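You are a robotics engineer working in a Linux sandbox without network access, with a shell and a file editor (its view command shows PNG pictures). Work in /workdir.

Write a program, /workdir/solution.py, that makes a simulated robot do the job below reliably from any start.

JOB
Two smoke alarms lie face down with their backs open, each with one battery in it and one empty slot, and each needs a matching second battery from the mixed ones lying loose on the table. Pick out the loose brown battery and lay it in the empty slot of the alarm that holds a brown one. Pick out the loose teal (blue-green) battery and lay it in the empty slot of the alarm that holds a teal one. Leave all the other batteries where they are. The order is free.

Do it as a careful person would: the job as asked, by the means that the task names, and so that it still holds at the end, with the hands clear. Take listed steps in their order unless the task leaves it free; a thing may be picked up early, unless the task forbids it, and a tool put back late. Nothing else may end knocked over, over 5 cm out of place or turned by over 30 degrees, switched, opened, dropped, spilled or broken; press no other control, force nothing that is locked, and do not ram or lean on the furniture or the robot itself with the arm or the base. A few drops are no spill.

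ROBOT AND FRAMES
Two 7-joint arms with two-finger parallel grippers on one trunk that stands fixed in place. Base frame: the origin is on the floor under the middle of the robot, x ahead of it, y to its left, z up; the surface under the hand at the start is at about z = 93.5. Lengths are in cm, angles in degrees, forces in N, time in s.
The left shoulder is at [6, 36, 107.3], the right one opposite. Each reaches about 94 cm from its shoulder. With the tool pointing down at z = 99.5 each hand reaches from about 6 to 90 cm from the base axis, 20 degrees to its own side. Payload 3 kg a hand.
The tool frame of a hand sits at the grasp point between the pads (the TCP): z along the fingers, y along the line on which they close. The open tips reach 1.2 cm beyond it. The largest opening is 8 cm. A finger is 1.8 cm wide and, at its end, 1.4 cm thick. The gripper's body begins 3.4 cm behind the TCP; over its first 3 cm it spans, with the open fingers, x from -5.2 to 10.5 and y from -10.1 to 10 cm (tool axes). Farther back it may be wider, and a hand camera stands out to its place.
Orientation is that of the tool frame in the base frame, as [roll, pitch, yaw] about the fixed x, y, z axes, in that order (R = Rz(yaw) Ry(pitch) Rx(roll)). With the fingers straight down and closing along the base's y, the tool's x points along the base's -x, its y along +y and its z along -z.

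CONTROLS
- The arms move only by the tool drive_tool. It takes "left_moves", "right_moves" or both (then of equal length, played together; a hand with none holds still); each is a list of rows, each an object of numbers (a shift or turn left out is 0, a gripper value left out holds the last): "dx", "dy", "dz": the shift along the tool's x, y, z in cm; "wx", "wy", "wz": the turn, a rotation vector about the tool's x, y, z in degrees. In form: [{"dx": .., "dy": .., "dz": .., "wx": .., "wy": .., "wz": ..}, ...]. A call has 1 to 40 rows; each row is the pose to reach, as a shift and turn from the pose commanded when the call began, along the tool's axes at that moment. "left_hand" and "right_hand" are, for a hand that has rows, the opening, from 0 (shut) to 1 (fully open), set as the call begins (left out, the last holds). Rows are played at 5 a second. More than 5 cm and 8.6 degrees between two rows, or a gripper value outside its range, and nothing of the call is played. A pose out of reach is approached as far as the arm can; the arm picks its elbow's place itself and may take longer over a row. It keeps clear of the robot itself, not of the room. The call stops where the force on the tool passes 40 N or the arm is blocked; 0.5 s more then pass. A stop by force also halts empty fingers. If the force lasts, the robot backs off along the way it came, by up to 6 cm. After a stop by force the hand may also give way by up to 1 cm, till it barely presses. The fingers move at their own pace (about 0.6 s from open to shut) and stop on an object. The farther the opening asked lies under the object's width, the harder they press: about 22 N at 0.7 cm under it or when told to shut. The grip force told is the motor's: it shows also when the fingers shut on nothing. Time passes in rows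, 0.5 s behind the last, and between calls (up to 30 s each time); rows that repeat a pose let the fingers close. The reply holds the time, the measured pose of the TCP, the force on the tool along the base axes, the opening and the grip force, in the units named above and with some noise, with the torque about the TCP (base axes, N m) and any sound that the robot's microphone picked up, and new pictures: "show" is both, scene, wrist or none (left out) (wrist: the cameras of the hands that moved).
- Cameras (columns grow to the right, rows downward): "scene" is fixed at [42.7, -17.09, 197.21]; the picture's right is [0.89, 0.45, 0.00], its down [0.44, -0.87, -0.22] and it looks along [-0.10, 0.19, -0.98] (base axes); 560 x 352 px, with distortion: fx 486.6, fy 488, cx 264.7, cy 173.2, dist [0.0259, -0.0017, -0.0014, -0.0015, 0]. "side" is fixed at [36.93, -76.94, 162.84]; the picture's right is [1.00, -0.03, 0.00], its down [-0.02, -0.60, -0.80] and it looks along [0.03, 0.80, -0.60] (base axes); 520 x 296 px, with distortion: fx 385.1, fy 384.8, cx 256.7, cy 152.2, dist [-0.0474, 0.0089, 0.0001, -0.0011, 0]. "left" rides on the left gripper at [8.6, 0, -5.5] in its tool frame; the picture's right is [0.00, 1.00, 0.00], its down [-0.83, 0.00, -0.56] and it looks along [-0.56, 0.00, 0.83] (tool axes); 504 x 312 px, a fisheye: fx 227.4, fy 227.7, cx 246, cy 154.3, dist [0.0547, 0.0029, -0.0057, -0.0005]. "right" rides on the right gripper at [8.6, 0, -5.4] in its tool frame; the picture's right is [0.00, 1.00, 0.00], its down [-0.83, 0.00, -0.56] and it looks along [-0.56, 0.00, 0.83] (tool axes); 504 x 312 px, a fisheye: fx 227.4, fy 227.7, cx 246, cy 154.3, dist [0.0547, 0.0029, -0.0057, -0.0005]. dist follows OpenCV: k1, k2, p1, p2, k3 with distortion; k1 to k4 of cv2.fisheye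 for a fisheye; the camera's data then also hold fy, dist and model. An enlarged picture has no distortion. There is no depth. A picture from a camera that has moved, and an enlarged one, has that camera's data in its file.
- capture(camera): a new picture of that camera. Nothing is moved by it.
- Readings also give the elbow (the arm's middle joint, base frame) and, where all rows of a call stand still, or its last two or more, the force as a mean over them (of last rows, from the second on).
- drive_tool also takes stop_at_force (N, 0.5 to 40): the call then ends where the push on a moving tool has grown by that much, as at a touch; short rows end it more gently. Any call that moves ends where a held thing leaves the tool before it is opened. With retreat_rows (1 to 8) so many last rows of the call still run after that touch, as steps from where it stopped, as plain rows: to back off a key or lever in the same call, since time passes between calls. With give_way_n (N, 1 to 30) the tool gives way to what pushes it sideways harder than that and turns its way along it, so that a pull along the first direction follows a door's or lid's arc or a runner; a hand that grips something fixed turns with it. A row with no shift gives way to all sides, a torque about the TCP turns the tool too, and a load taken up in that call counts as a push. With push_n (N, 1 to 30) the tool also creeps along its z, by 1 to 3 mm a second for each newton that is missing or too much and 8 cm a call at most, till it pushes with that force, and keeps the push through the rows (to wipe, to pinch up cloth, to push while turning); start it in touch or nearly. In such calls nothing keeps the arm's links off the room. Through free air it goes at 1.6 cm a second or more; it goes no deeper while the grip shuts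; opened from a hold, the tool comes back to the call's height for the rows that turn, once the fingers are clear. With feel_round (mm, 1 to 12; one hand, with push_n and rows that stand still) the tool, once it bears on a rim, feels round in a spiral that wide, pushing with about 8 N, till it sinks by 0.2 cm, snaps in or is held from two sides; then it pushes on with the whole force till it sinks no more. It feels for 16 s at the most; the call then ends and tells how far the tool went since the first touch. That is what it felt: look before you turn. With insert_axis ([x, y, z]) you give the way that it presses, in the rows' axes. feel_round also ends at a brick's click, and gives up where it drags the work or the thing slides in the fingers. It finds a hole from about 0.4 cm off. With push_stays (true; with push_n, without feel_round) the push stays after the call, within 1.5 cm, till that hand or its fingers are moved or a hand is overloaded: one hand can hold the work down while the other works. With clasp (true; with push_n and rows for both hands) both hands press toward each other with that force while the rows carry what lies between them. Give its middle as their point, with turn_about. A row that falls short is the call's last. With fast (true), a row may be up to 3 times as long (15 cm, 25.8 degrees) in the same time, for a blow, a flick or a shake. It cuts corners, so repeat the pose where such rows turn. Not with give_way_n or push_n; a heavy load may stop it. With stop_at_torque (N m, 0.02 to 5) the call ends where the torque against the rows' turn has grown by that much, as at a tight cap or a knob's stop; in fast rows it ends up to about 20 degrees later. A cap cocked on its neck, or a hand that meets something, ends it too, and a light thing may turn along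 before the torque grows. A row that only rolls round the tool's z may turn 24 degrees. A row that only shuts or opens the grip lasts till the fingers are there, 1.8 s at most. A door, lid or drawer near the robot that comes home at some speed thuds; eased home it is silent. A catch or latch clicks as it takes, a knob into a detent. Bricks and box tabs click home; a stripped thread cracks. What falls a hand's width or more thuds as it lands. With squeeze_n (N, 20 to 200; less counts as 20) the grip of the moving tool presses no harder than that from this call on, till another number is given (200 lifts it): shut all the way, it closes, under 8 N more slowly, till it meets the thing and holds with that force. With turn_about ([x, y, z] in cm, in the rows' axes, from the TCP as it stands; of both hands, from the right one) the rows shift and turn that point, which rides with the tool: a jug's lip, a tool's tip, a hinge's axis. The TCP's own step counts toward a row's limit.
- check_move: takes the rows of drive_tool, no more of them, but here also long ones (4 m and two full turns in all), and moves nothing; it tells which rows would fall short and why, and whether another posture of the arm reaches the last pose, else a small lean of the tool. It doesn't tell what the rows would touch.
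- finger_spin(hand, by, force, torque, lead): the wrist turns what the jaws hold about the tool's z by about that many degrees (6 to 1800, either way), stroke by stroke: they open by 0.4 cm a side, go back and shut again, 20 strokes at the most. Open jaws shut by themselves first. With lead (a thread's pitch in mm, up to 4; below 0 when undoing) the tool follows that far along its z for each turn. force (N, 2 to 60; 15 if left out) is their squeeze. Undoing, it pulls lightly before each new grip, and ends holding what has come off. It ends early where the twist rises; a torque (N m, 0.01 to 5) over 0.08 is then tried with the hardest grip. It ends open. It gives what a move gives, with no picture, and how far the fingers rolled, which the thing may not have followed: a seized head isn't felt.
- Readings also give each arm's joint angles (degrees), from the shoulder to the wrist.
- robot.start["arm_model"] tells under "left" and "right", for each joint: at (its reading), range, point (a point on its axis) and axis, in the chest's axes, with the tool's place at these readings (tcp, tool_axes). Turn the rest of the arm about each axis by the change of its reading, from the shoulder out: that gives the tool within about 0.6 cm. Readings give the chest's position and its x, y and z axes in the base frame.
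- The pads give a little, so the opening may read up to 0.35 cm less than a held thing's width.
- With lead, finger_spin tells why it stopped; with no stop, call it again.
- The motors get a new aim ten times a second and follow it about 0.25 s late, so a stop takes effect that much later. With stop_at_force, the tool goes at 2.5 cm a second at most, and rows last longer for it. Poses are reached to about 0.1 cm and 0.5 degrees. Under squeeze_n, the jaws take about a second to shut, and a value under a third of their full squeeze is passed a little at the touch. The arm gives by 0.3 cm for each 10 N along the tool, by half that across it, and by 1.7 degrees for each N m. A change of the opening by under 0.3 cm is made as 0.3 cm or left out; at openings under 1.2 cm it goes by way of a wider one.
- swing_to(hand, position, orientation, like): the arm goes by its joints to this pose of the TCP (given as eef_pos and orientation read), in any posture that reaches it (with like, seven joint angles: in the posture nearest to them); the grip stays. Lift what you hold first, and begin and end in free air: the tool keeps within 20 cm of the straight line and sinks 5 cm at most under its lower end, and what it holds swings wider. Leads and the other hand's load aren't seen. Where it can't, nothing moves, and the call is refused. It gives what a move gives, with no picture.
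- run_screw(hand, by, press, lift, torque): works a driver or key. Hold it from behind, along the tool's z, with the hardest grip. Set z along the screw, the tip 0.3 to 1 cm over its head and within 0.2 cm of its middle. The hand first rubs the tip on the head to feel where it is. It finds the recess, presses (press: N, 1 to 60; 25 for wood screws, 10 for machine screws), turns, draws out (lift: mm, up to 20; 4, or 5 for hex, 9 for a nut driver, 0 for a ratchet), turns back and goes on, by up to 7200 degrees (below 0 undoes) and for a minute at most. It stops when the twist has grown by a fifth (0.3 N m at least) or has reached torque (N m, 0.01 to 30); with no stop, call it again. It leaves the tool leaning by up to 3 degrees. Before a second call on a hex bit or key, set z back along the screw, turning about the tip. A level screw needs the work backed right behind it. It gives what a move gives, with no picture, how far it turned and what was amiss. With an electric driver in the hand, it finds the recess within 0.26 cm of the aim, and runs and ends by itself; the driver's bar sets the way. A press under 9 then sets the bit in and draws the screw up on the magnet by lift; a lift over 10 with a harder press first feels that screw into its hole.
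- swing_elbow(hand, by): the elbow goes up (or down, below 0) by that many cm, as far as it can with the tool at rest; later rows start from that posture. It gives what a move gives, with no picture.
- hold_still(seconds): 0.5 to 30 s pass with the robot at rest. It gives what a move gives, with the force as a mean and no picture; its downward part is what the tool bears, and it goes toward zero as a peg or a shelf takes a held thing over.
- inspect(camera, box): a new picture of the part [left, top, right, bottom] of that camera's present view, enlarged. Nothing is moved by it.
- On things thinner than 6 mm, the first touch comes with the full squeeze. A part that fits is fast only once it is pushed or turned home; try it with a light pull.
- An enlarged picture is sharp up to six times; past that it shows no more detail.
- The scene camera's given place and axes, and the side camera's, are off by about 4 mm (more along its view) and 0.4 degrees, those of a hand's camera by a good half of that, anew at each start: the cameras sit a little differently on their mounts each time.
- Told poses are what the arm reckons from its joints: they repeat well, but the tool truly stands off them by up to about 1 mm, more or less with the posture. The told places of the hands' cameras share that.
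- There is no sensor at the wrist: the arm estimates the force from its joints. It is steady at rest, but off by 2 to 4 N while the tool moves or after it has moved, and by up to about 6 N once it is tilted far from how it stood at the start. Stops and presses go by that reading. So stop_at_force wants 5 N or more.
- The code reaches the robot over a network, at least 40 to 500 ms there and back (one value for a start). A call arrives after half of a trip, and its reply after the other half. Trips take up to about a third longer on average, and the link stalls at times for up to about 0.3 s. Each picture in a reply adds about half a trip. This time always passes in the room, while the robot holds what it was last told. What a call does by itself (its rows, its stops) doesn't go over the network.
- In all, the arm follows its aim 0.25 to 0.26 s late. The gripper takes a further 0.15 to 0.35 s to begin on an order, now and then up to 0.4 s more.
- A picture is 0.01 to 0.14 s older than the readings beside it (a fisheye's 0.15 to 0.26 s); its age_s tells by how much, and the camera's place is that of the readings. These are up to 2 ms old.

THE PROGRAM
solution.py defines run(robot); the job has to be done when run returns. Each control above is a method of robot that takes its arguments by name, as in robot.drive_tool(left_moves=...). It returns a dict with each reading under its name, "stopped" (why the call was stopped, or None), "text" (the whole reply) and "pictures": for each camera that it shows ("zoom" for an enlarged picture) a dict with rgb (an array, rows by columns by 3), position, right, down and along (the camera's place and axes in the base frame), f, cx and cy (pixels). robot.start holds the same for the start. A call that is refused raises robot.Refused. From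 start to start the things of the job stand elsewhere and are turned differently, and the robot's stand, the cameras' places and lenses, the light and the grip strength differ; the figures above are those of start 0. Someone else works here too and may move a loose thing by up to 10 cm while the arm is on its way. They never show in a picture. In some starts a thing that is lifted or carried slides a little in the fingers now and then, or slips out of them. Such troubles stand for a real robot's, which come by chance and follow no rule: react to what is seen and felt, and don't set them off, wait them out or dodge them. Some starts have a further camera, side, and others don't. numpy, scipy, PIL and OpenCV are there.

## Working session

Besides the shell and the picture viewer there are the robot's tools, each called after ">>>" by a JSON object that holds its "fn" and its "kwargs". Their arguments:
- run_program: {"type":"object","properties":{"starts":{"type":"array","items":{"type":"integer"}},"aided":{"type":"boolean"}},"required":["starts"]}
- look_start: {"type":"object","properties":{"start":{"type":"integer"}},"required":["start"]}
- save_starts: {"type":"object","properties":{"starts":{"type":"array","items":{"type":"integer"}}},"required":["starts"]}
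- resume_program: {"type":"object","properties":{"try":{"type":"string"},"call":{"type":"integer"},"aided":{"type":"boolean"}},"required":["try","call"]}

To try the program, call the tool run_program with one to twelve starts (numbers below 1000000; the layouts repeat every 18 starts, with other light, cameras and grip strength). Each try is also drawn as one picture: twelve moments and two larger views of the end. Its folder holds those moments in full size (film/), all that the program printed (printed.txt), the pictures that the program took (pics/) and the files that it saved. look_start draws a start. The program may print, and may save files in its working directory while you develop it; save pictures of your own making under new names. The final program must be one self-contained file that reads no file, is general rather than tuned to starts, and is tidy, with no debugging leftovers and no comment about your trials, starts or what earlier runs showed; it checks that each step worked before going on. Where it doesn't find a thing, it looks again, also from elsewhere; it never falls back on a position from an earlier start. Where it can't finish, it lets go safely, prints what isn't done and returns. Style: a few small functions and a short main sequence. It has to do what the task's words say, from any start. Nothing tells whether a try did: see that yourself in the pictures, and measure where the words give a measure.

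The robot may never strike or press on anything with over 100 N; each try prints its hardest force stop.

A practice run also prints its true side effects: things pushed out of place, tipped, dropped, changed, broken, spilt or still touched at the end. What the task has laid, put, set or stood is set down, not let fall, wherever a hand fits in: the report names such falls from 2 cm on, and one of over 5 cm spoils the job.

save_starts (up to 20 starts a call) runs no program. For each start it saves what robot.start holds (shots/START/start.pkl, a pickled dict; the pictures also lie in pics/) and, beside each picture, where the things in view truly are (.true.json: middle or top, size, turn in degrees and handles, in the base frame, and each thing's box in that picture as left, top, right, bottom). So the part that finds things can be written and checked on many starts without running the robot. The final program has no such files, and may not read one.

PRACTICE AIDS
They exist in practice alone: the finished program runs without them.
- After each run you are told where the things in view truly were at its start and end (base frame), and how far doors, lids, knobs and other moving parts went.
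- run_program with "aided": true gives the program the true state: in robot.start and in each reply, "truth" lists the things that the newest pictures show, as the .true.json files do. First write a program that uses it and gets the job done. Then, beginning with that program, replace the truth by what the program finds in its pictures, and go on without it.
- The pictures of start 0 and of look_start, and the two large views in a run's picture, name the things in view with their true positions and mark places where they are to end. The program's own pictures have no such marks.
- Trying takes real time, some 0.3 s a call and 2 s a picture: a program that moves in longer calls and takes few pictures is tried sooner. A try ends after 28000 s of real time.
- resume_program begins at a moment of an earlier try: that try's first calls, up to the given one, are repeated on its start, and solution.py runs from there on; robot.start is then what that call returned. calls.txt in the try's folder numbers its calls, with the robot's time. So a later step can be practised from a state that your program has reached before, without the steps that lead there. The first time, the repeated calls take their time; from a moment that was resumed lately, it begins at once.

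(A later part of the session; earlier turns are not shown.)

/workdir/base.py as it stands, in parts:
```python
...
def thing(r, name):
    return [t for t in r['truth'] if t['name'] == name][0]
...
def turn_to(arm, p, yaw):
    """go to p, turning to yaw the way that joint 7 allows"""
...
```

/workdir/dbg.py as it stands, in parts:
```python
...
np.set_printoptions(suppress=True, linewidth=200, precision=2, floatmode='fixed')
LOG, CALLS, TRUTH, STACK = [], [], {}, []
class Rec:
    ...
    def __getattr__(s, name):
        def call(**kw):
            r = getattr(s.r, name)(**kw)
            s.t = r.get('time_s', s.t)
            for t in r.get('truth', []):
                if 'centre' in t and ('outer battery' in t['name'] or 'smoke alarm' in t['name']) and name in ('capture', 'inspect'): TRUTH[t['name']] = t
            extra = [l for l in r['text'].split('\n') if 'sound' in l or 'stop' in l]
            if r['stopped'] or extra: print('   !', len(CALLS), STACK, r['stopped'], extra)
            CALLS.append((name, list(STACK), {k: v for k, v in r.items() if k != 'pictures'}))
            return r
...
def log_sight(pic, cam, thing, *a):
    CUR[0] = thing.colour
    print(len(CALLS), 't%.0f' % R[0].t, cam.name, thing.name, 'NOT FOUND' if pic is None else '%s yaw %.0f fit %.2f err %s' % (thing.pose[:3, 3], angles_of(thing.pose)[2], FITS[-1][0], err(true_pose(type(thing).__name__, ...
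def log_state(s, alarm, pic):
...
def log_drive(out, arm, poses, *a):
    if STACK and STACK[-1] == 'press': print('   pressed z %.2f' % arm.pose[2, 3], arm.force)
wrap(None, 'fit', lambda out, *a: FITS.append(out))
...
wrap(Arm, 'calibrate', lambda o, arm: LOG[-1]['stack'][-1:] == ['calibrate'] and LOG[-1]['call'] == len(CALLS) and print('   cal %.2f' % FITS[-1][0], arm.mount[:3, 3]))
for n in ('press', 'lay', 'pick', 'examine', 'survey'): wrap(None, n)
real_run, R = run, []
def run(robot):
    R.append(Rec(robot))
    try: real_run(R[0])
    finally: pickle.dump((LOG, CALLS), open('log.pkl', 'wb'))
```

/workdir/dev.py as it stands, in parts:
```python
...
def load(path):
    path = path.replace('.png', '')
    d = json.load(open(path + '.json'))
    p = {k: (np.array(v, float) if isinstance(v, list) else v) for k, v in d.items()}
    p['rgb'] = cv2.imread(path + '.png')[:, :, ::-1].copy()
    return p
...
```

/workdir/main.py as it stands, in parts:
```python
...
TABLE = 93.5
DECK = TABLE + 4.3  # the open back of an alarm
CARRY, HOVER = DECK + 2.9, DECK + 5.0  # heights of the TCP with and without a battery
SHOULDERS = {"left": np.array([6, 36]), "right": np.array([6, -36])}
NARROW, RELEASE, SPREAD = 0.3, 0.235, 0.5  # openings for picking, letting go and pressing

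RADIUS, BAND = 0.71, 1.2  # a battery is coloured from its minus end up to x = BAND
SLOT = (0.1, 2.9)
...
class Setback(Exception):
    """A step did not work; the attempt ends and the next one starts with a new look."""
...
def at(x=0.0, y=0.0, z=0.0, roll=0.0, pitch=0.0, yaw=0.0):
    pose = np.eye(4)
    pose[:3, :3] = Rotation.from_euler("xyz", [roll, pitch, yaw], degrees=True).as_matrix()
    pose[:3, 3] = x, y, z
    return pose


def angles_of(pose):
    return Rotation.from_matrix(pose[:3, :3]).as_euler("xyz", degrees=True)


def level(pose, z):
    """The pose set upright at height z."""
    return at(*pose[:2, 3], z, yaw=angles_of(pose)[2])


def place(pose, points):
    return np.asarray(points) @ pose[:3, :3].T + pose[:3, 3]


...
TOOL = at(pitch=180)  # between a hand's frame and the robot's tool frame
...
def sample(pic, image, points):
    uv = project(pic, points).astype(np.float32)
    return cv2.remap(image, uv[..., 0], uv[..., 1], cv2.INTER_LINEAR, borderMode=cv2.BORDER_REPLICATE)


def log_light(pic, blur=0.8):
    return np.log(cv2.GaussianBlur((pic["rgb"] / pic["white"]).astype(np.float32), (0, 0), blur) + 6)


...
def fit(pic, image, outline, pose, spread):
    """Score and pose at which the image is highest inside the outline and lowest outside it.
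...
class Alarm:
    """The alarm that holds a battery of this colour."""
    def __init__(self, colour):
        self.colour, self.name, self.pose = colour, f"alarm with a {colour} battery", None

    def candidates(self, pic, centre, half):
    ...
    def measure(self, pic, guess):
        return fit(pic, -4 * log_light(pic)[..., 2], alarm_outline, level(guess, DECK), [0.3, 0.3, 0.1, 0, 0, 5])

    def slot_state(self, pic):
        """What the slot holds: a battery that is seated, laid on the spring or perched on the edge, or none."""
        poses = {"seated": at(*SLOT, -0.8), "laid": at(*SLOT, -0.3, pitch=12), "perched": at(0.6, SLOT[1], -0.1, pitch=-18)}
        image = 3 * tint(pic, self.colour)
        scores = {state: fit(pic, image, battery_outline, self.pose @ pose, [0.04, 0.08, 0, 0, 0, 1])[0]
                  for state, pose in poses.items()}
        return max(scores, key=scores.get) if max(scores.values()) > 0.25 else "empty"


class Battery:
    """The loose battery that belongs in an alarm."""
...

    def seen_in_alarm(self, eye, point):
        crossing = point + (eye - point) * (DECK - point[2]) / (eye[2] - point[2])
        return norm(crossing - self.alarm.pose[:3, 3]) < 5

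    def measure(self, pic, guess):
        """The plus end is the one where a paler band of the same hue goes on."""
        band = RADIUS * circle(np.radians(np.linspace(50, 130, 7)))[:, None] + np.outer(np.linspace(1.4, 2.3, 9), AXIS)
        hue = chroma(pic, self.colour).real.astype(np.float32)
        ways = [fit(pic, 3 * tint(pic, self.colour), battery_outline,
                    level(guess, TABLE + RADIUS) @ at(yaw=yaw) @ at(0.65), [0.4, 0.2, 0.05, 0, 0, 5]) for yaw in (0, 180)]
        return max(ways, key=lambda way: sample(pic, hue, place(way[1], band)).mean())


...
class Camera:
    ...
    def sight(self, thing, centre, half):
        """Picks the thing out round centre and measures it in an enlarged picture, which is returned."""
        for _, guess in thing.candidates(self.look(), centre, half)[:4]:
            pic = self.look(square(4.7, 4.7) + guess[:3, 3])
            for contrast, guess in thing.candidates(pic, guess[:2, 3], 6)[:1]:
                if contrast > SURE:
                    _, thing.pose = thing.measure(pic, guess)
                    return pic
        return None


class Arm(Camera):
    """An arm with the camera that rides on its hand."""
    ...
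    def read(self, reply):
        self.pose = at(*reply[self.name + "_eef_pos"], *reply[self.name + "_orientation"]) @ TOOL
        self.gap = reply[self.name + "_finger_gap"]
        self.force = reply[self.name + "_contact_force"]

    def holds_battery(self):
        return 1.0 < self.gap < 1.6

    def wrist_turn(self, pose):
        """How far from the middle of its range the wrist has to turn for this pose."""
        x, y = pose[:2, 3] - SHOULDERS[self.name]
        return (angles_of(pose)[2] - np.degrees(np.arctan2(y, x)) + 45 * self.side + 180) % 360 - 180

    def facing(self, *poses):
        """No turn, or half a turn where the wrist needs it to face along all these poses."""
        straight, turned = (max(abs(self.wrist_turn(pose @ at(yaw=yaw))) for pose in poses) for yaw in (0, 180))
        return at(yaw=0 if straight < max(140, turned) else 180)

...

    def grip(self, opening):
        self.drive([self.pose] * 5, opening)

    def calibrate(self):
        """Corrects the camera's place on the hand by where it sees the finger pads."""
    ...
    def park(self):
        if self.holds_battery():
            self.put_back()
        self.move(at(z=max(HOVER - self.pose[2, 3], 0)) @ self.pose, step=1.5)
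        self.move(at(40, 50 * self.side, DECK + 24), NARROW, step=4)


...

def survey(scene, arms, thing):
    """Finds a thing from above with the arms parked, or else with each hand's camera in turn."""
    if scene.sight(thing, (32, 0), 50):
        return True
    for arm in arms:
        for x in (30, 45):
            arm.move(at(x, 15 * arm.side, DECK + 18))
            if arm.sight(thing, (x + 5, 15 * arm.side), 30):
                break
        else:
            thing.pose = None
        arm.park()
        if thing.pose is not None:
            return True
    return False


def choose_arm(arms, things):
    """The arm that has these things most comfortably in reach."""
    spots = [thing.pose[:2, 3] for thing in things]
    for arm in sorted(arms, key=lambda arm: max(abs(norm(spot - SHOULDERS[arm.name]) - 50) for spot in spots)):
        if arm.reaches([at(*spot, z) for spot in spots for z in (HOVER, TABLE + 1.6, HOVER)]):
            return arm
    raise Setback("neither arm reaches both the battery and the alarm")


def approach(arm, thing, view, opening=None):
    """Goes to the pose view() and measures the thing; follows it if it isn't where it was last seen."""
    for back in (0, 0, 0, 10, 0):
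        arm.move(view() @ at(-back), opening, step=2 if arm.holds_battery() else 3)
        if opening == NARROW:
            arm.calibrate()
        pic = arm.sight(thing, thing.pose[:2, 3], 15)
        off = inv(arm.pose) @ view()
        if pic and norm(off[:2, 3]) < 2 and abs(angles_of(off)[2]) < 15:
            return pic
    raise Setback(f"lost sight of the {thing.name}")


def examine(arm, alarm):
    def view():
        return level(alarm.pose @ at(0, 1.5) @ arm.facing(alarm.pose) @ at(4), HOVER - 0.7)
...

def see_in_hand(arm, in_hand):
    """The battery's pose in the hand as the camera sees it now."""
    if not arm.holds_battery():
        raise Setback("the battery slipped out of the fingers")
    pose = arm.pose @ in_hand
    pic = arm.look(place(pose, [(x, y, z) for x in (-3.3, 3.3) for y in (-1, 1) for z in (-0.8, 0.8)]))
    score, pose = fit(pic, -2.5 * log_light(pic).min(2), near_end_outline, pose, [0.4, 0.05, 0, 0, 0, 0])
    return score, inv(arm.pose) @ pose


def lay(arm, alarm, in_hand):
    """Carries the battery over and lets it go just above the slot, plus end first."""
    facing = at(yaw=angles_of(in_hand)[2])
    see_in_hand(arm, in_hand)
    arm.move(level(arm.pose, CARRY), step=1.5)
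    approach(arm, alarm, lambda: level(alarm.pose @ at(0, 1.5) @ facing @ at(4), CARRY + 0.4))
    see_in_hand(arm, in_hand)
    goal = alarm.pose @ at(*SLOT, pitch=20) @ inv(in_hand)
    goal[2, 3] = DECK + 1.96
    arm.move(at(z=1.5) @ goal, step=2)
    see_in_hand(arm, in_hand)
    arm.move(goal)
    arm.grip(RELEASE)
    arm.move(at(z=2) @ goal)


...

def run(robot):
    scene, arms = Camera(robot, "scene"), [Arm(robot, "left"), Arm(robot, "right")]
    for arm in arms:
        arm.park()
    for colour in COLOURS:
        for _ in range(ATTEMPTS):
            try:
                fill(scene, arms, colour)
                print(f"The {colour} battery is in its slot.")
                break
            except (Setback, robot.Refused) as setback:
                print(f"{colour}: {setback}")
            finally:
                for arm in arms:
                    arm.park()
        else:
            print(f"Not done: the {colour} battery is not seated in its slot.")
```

```bash
cd /workdir && python - <<'E'
s=open('main.py').read()
def rep(a,b):
    global s
    assert s.count(a)==1,(s.count(a),a)
    s=s.replace(a,b)
rep('NARROW, RELEASE, SPREAD = 0.3, 0.235, 0.5','NARROW, RELEASE, SPREAD = 0.3, 0.235, 0.465')
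rep('''        self.colour, self.name, self.pose = colour, f"alarm with a {colour} battery", None
''','''        self.colour, self.name = colour, f"alarm with a {colour} battery"
        self.pose = self.slot = None
''')
rep('''        return fit(pic, -4 * log_light(pic)[..., 2], alarm_outline, level(guess, DECK), [0.3, 0.3, 0.1, 0, 0, 5])
''','''        _, self.pose = fit(pic, -4 * log_light(pic)[..., 2], alarm_outline, level(guess, DECK), [0.3, 0.3, 0.1, 0, 0, 5])
        self.slot = self.slot_state(pic)
''')
rep('''        return max(ways, key=lambda way: sample(pic, hue, place(way[1], band)).mean())
''','''        _, self.pose = max(ways, key=lambda way: sample(pic, hue, place(way[1], band)).mean())
''')
rep('''        """Picks the thing out round centre and measures it in an enlarged picture, which is returned."""''','''        """Picks the thing out round centre and measures it in an enlarged picture; False if it isn't there."""''')
rep('''                    _, thing.pose = thing.measure(pic, guess)
                    return pic
        return None
''','''                    thing.measure(pic, guess)
                    return True
        return False
''')
a=s.index('    def facing(self, *poses):'); b=s.index('    def grip(self, opening):')
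s=s[:a]+'''    def turn_to(self, goal):
        """The change of yaw that leads to the goal within the wrist's range."""
        turn = angles_of(goal)[2] - angles_of(self.pose)[2]
        return turn + 360 * round((self.wrist_turn(goal) - self.wrist_turn(self.pose) - turn) / 360)

    def rows(self, poses):
        steps = [TOOL @ inv(self.pose) @ pose @ TOOL for pose in poses]
        values = [[*step[:3, 3], *Rotation.from_matrix(step[:3, :3]).as_rotvec(degrees=True)] for step in steps]
        return [dict(zip(("dx", "dy", "dz", "wx", "wy", "wz"), map(float, row))) for row in values]

    def reaches(self, poses):
        """Whether the hand can go through these level poses."""
        if max(abs(self.wrist_turn(pose)) for pose in poses) > 145:
            return False
        rows = [dict(row, wx=0, wy=0, wz=-self.turn_to(pose)) for row, pose in zip(self.rows(poses), poses)]
        return "short" not in self.robot.check_move(**{self.name + "_moves": rows})["text"]

    def drive(self, poses, opening=None, **options):
        if opening is not None:
            options[self.name + "_hand"] = opening
        reply = self.robot.drive_tool(**{self.name + "_moves": self.rows(poses)}, **options)
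        self.read(reply)
        return not reply["stopped"]

    def move(self, goal, opening=None, step=3.0, **options):
        """Goes straight to the goal, corrects once if need be, and checks that it got there."""
        for tolerance in (0.15, 0.6):
            start, end = (np.r_[pose[:3, 3], angles_of(pose)] for pose in (self.pose, goal))
            end[5] = start[5] + self.turn_to(goal)
            count = int(max(norm((end - start)[:3]) / step, norm((end - start)[3:]) / 7)) + 1
            poses = [at(*values) for values in np.linspace(start, end, count + 1)[1:]] + [goal]
            if not all(self.drive(poses[i:i + 22], opening, **options) for i in range(0, len(poses), 22)):
                break
            if norm(self.pose[:3, 3] - goal[:3, 3]) < tolerance:
                return
        raise Setback(f"the {self.name} hand was held up on its way")

'''+s[b:]
a=s.index('def survey('); b=s.index('def see_in_hand(')
s=s[:a]+'''def survey(scene, arms, thing):
    """Finds a thing from above with the arms parked, or else with each hand's camera in turn."""
    found = scene.sight(thing, (32, 0), 50)
    for arm, x in [(arm, x) for x in (30, 45) for arm in arms]:
        if not found:
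            arm.move(at(x, 15 * arm.side, DECK + 18))
            found = arm.sight(thing, (x + 5, 15 * arm.side), 30)
            arm.park()
    return found


def choose_arm(arms, things):
    """The arm that reaches these things most comfortably, and whether it has to face them the other way round."""
    def strain(arm):
        return max(abs(norm(thing.pose[:2, 3] - SHOULDERS[arm.name]) - 50) for thing in things)

    for arm in sorted(arms, key=strain):
        for facing in (at(), at(yaw=180)):
            if arm.reaches([pose for thing in things for pose in (thing.view(facing), thing.touch(facing))]):
                return arm, facing
    raise Setback("out of reach: " + " with the ".join(thing.name for thing in things))


def approach(arm, thing, facing):
    """Measures the thing from close by, and follows it if it isn't where it was last seen."""
    for back in (0, 0, 10, 0):
        if arm.holds_battery():
            arm.move(level(thing.view(facing) @ at(-back), CARRY), step=2)
        else:
            arm.move(thing.view(facing) @ at(-back), NARROW)
            arm.calibrate()
        if arm.sight(thing, thing.pose[:2, 3], 15):
            off = inv(arm.pose) @ thing.view(facing)
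            if norm(off[:2, 3]) < 2 and abs(angles_of(off)[2]) < 15:
                return
            if not arm.reaches([thing.view(facing)]):
                raise Setback(f"the {thing.name} lies differently now")
    raise Setback(f"lost sight of the {thing.name}")


def pick(arm, battery, facing):
    """Takes the battery near its minus end and returns its pose in the hand."""
    approach(arm, battery, facing)
    grasp = battery.touch(facing)
    arm.move(level(grasp, HOVER))
    arm.move(at(z=2.2) @ grasp, stop_at_force=10)
    arm.move(grasp, stop_at_force=10)
    arm.picked_at = arm.pose
    x, _, z = (inv(arm.pose) @ battery.pose)[:3, 3]
    arm.grip(0)
    if not arm.holds_battery():
        arm.grip(NARROW)
        raise Setback(f"the fingers missed the {battery.name}")
    return at(x, 0, z) @ facing


'''+s[b:]
a=s.index('def lay('); b=s.index('def run(')
s=s[:a]+'''def lay(arm, alarm, facing, in_hand):
    """Carries the battery over and lets it go just above the slot, plus end first."""
    see_in_hand(arm, in_hand)
    arm.move(level(arm.pose, CARRY), step=1.5)
    approach(arm, alarm, facing)
    see_in_hand(arm, in_hand)
    goal = alarm.pose @ at(*SLOT, pitch=20) @ inv(in_hand)
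    goal[2, 3] = DECK + 1.96
    arm.move(at(z=1.5) @ goal, step=2)
    see_in_hand(arm, in_hand)
    arm.move(goal)
    arm.grip(RELEASE)
    arm.move(at(z=2) @ goal)


def press(arm, alarm, facing):
    """Rolls one finger onto the battery's raised end while the other keeps the alarm from tipping."""
    def pose(roll, sink):
        return level(alarm.pose, DECK) @ at(-1, -2.5, -sink, roll) @ at(0, 4 * SPREAD + 0.7, 1.2) @ facing

    arm.move(pose(16, -1.5), SPREAD)
    arm.move(pose(16, -0.1))
    rolling = [pose(16 - k, 0.02 * k) for k in range(1, 19)]
    arm.drive(rolling + [pose(-2, 0.36 + 0.07 * min(k, 5)) for k in range(1, 8)], stop_at_force=30)
    arm.move(at(z=3) @ arm.pose, step=1)


def fill(scene, arms, colour):
    """One attempt at one alarm, from whatever state it is in."""
    alarm = Alarm(colour)
    battery = Battery(alarm)
    if not survey(scene, arms, alarm):
        raise Setback(f"no {alarm.name} in sight")
    if alarm.slot == "empty":
        if not survey(scene, arms, battery):
            raise Setback(f"no {battery.name} in sight")
        arm, facing = choose_arm(arms, [alarm, battery])
        lay(arm, alarm, facing, pick(arm, battery, facing))
    else:
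        arm, facing = choose_arm(arms, [alarm])
    approach(arm, alarm, facing)
    if alarm.slot == "laid":
        press(arm, alarm, facing)
        approach(arm, alarm, facing)
    if alarm.slot != "seated":
        raise Setback(f"the slot shows as {alarm.slot}")


'''+s[b:]
rep('''    def slot_state(self, pic):''','''    def view(self, facing):
        return level(self.pose @ at(0, 1.5) @ facing @ at(4), HOVER - 0.7)

    def touch(self, facing):
        return level(self.pose @ at(-1, 1.5) @ facing, DECK + 1)

    def slot_state(self, pic):''')
rep('''    def seen_in_alarm(self, eye, point):''','''    def view(self, facing):
        return level(self.pose @ facing @ at(3), HOVER)

    def touch(self, facing):
        return self.pose @ at(-0.9, 0, 0.89) @ facing

    def seen_in_alarm(self, eye, point):''')
rep('CARRY, HOVER = DECK + 2.9, DECK + 5.0','CARRY, HOVER = DECK + 3.2, DECK + 5.0')
rep('[0.4, 0.2, 0.05, 0, 0, 5]','[0.4, 0.2, 0, 0, 0, 5]')
open('main.py','w').write(s)

d=open('dbg.py').read()
d=d.replace("LOG, CALLS,","OUT = open('log.txt', 'w')\ndef say(*a): print(*a, file=OUT, flush=True)\nLOG, CALLS,")
head,tail=d.split('LOG, CALLS,',1)
tail=tail.replace('print(','say(')
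tail=tail.replace("extra = [l for l in r['text'].split('\\n') if 'sound' in l or 'stop' in l]","extra = [l for l in r['text'].split('\\n') if 'sound' in l or 'heard' in l or 'short' in l]")
tail=tail.replace("'NOT FOUND' if pic is None else '%s yaw %.0f fit %.2f err %s' % (thing.pose[:3, 3], angles_of(thing.pose)[2], FITS[-1][0],","'NOT FOUND' if not pic else '%s yaw %.0f fit %.2f err %s' % (thing.pose[:3, 3], angles_of(thing.pose)[2], FITS[-4 if isinstance(thing, Alarm) else -1][0],")
tail=tail.replace("'examine', ","'approach', ")
tail=tail.replace("if STACK and STACK[-1] == 'press':","if STACK and STACK[-1] == 'press' and len(poses) > 20:")
tail=tail.replace("real_run, R = run, []","real_run, R = run, []\n_print = print\ndef print(*a, **k):\n    _print(*a, **k)\n    if not k: _print('>>', *a, file=OUT, flush=True)")
open('dbg.py','w').write(head.replace('def say(*a): print','def say(*a): _print')+'LOG, CALLS,'+tail)

import json,glob
lay=[]
for i in range(18):
    T={t['name']:t for f in glob.glob(f'shots/{i}/pics/*.true.json') for t in (lambda j: j if isinstance(j,list) else j['things'])(json.load(open(f)))}
    for n in('four','six'):
        b=T.get(f'alarm {n} outer battery'); a=T.get(f'number {n} smoke alarm')
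        if a is None:
            o=T[f"number {'six' if n=='four' else 'four'} smoke alarm"]; a=dict(centre=[o['centre'][0],o['centre'][1]+(25 if n=='six' else -25)])
        if b is None: print('missing',i,n); continue
        lay.append((i,n,a['centre'][:2],b['centre'][:2],b['yaw']))
open('exp4.py','w').write(f'''
LAY={lay}
def run(robot):
    arms = [Arm(robot, "left"), Arm(robot, "right")]
    for a in arms: a.park()
    out=open('reach.txt','w')
    for i,n,ap,bp,yaw in LAY:
        A=Alarm('teal'); B=Battery(A); A.pose=at(*ap,DECK); B.pose=at(*bp,TABLE+RADIUS,yaw=yaw)
        res=[arm.reaches([p for t in (A,B) for p in (t.view(f),t.touch(f))]) for arm in arms for f in (at(),at(yaw=180))]
        print(i,n,ap,bp,yaw,''.join('.' if r else 'X' for r in res),file=out,flush=True)
''')
E
cat main.py exp4.py > solution.py; python -c "import solution"
```

```text
(no output)
```

>>> {"fn": "run_program", "kwargs": {"starts": [8], "aided": true}}

```text
start 8: the program ran to its end; ended at 36 s after 123 calls; force stops 0; side effects: none; picture: runs/011_start8/film.png
truly, at the start (base frame, cm): alarm four outer battery middle [45.4, -25.5, 94.2], turned 149.0 degrees; alarm four outer battery slot top [45.1, -12.1, 96.3], turned -90.0 degrees; alarm six outer battery middle [26.9, 25.4, 94.2], turned 9.0 degrees; alarm six outer battery slot top [45.1, 12.9, 96.3], turned -90.0 degrees; alarm six inner battery middle [44.9, 11.3, 97.0], turned -180.0 degrees; number six smoke alarm middle [45.0, 10.0, 95.8], turned -90.0 degrees; load button middle [57.4, 20.4, 95.8], slid to -0.0 (shut 0.0, open 0.2); alarm four inner battery middle [44.9, -13.7, 97.0], turned -180.0 degrees; number four smoke alarm middle [45.0, -15.0, 95.8], turned -90.0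 degrees; battery tester middle [60.0, 22.0, 95.4], turned -86.0 degrees; alarm back plate middle [55.0, -33.0, 93.8], turned -90.0 degrees; rechargeable battery middle [28.0, 10.0, 94.2], turned 30.0 degrees; spent battery middle [40.0, -2.5, 94.2], turned -50.0 degrees; number five smoke alarm middle [72.0, -36.6, 96.0], turned -78.0 degrees; new battery middle [28.0, -15.0, 94.2], turned -20.0 degrees; alarm back plate middle [70.0, 5.0, 93.8], turned -90.0 degrees
truly, at the end (base frame, cm): alarm four outer battery middle [45.4, -25.5, 94.2], turned 149.0 degrees; alarm four outer battery slot top [45.1, -12.1, 96.3], turned -90.0 degrees; alarm six outer battery middle [26.9, 25.4, 94.2], turned 9.0 degrees; alarm six outer battery slot top [45.1, 12.9, 96.3], turned -90.0 degrees; pen middle [53.0, 47.0, 94.0], turned -78.0 degrees; empty battery carton middle [60.5, 53.5, 95.0], turned -76.0 degrees; test record pad middle [54.0, 65.0, 93.8], turned -87.0 degrees; new battery box front clip middle [63.1, -61.0, 97.9], turned to -0.0 degrees (shut 0.0, open 95.0); alarm back plate middle [55.0, -33.0, 93.8], turned -90.0 degrees; new battery box left clip middle [68.3, -52.1, 97.9], turned to -0.0 degrees (shut 0.0, open 95.0); new battery box lid middle [68.7, -60.8, 98.7], turned -87.0 degrees; new battery middle [67.1, -56.4, 94.5], turned 3.0 degrees; new battery middle [67.5, -54.9, 94.5], turned 3.0 degrees; new battery middle [67.1, -57.9, 94.5], turned -177.0 degrees; new battery middle [67.2, -59.4, 94.5], turned 3.0 degrees; rechargeable battery middle [69.0, 51.0, 94.2], turned -11.0 degrees
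truly, parts that move: load button slides from 0 (shut) to 2 (open) mm: -0 at the start, -0 to -0 on the way, -0 at the end; new battery box front clip turns from 0 (shut) to 95 (open) degrees: -0 at the start, -0 to -0 on the way, -0 at the end; new battery box left clip turns from 0 (shut) to 95 (open) degrees: -0 at the start, -0 to -0 on the way, -0 at the end
```

```bash
cd /workdir && cat runs/011_start8/reach.txt
```

```text
0 four [50.0, -15.0] [27.7, -3.9] -51.0 ..X.
0 six [50.0, 10.0] [34.6, -4.4] -83.0 .XX.
1 four [50.0, -15.0] [39.6, 10.6] 48.0 ....
1 six [50.0, 10.0] [52.3, 19.7] 2.0 ....
2 four [55.0, -20.0] [40.2, -34.6] -96.0 XX..
2 six [55.0, 5.0] [35.7, -7.5] -56.0 ..X.
3 four [45.0, -20.0] [54.7, -19.6] 156.0 ....
3 six [45.0, 5.0] [37.3, -0.7] 85.0 X..X
4 four [50.0, -20.0] [56.3, -6.5] -15.0 ....
4 six [50.0, 5.0] [36.4, -25.2] 157.0 ....
5 four [45.0, -15.0] [56.2, -2.9] -129.0 ..X.
5 six [45.0, 10.0] [30.3, -19.4] 174.0 ....
6 four [55.0, -10.0] [43.5, 4.3] -153.0 ....
6 six [55.0, 15.0] [51.5, 24.4] 128.0 X..X
7 four [50.0, -20.0] [36.8, -31.3] -23.0 ....
7 six [50.0, 5.0] [51.5, -9.1] -51.0 ....
8 four [45.0, -15.0] [45.4, -25.5] 149.0 ....
8 six [45.0, 10.0] [26.9, 25.4] 9.0 XX..
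9 four [50.0, -10.0] [30.3, 2.5] 10.0 ....
9 six [50.0, 15.0] [40.2, 23.6] -149.0 ....
10 four [50.0, -15.0] [27.6, 15.2] 73.0 X...
10 six [50.0, 10.0] [42.8, 19.6] 65.0 ....
11 four [50.0, -15.0] [39.6, -24.1] -122.0 .XX.
11 six [50.0, 10.0] [30.0, 19.1] 11.0 ....
12 four [45.0, -20.0] [23.1, -8.5] -6.0 ....
12 six [45.0, 5.0] [29.1, 15.0] 141.0 ...X
13 four [45.0, -15.0] [39.3, -28.5] 76.0 X..X
13 six [45.0, 10.0] [28.7, -3.5] 101.0 X..X
14 four [55.0, -15.0] [40.3, -27.3] -174.0 ....
14 six [55.0, 10.0] [59.4, -4.8] -117.0 ..X.
15 four [45.0, -15.0] [27.8, -21.5] 107.0 ...X
15 six [45.0, 10.0] [39.3, 23.9] -44.0 .XX.
16 four [55.0, -15.0] [34.5, -0.4] -74.0 .XX.
16 six [55.0, 10.0] [44.9, 4.7] 144.0 ....
17 four [50.0, -15.0] [28.1, 3.1] 173.0 ....
17 six [50.0, 10.0] [56.2, 0.8] 127.0 X...
```

```bash
cd /workdir && cat main.py dbg.py > solution.py; python -c "import solution"
```

```text
(no output)
```

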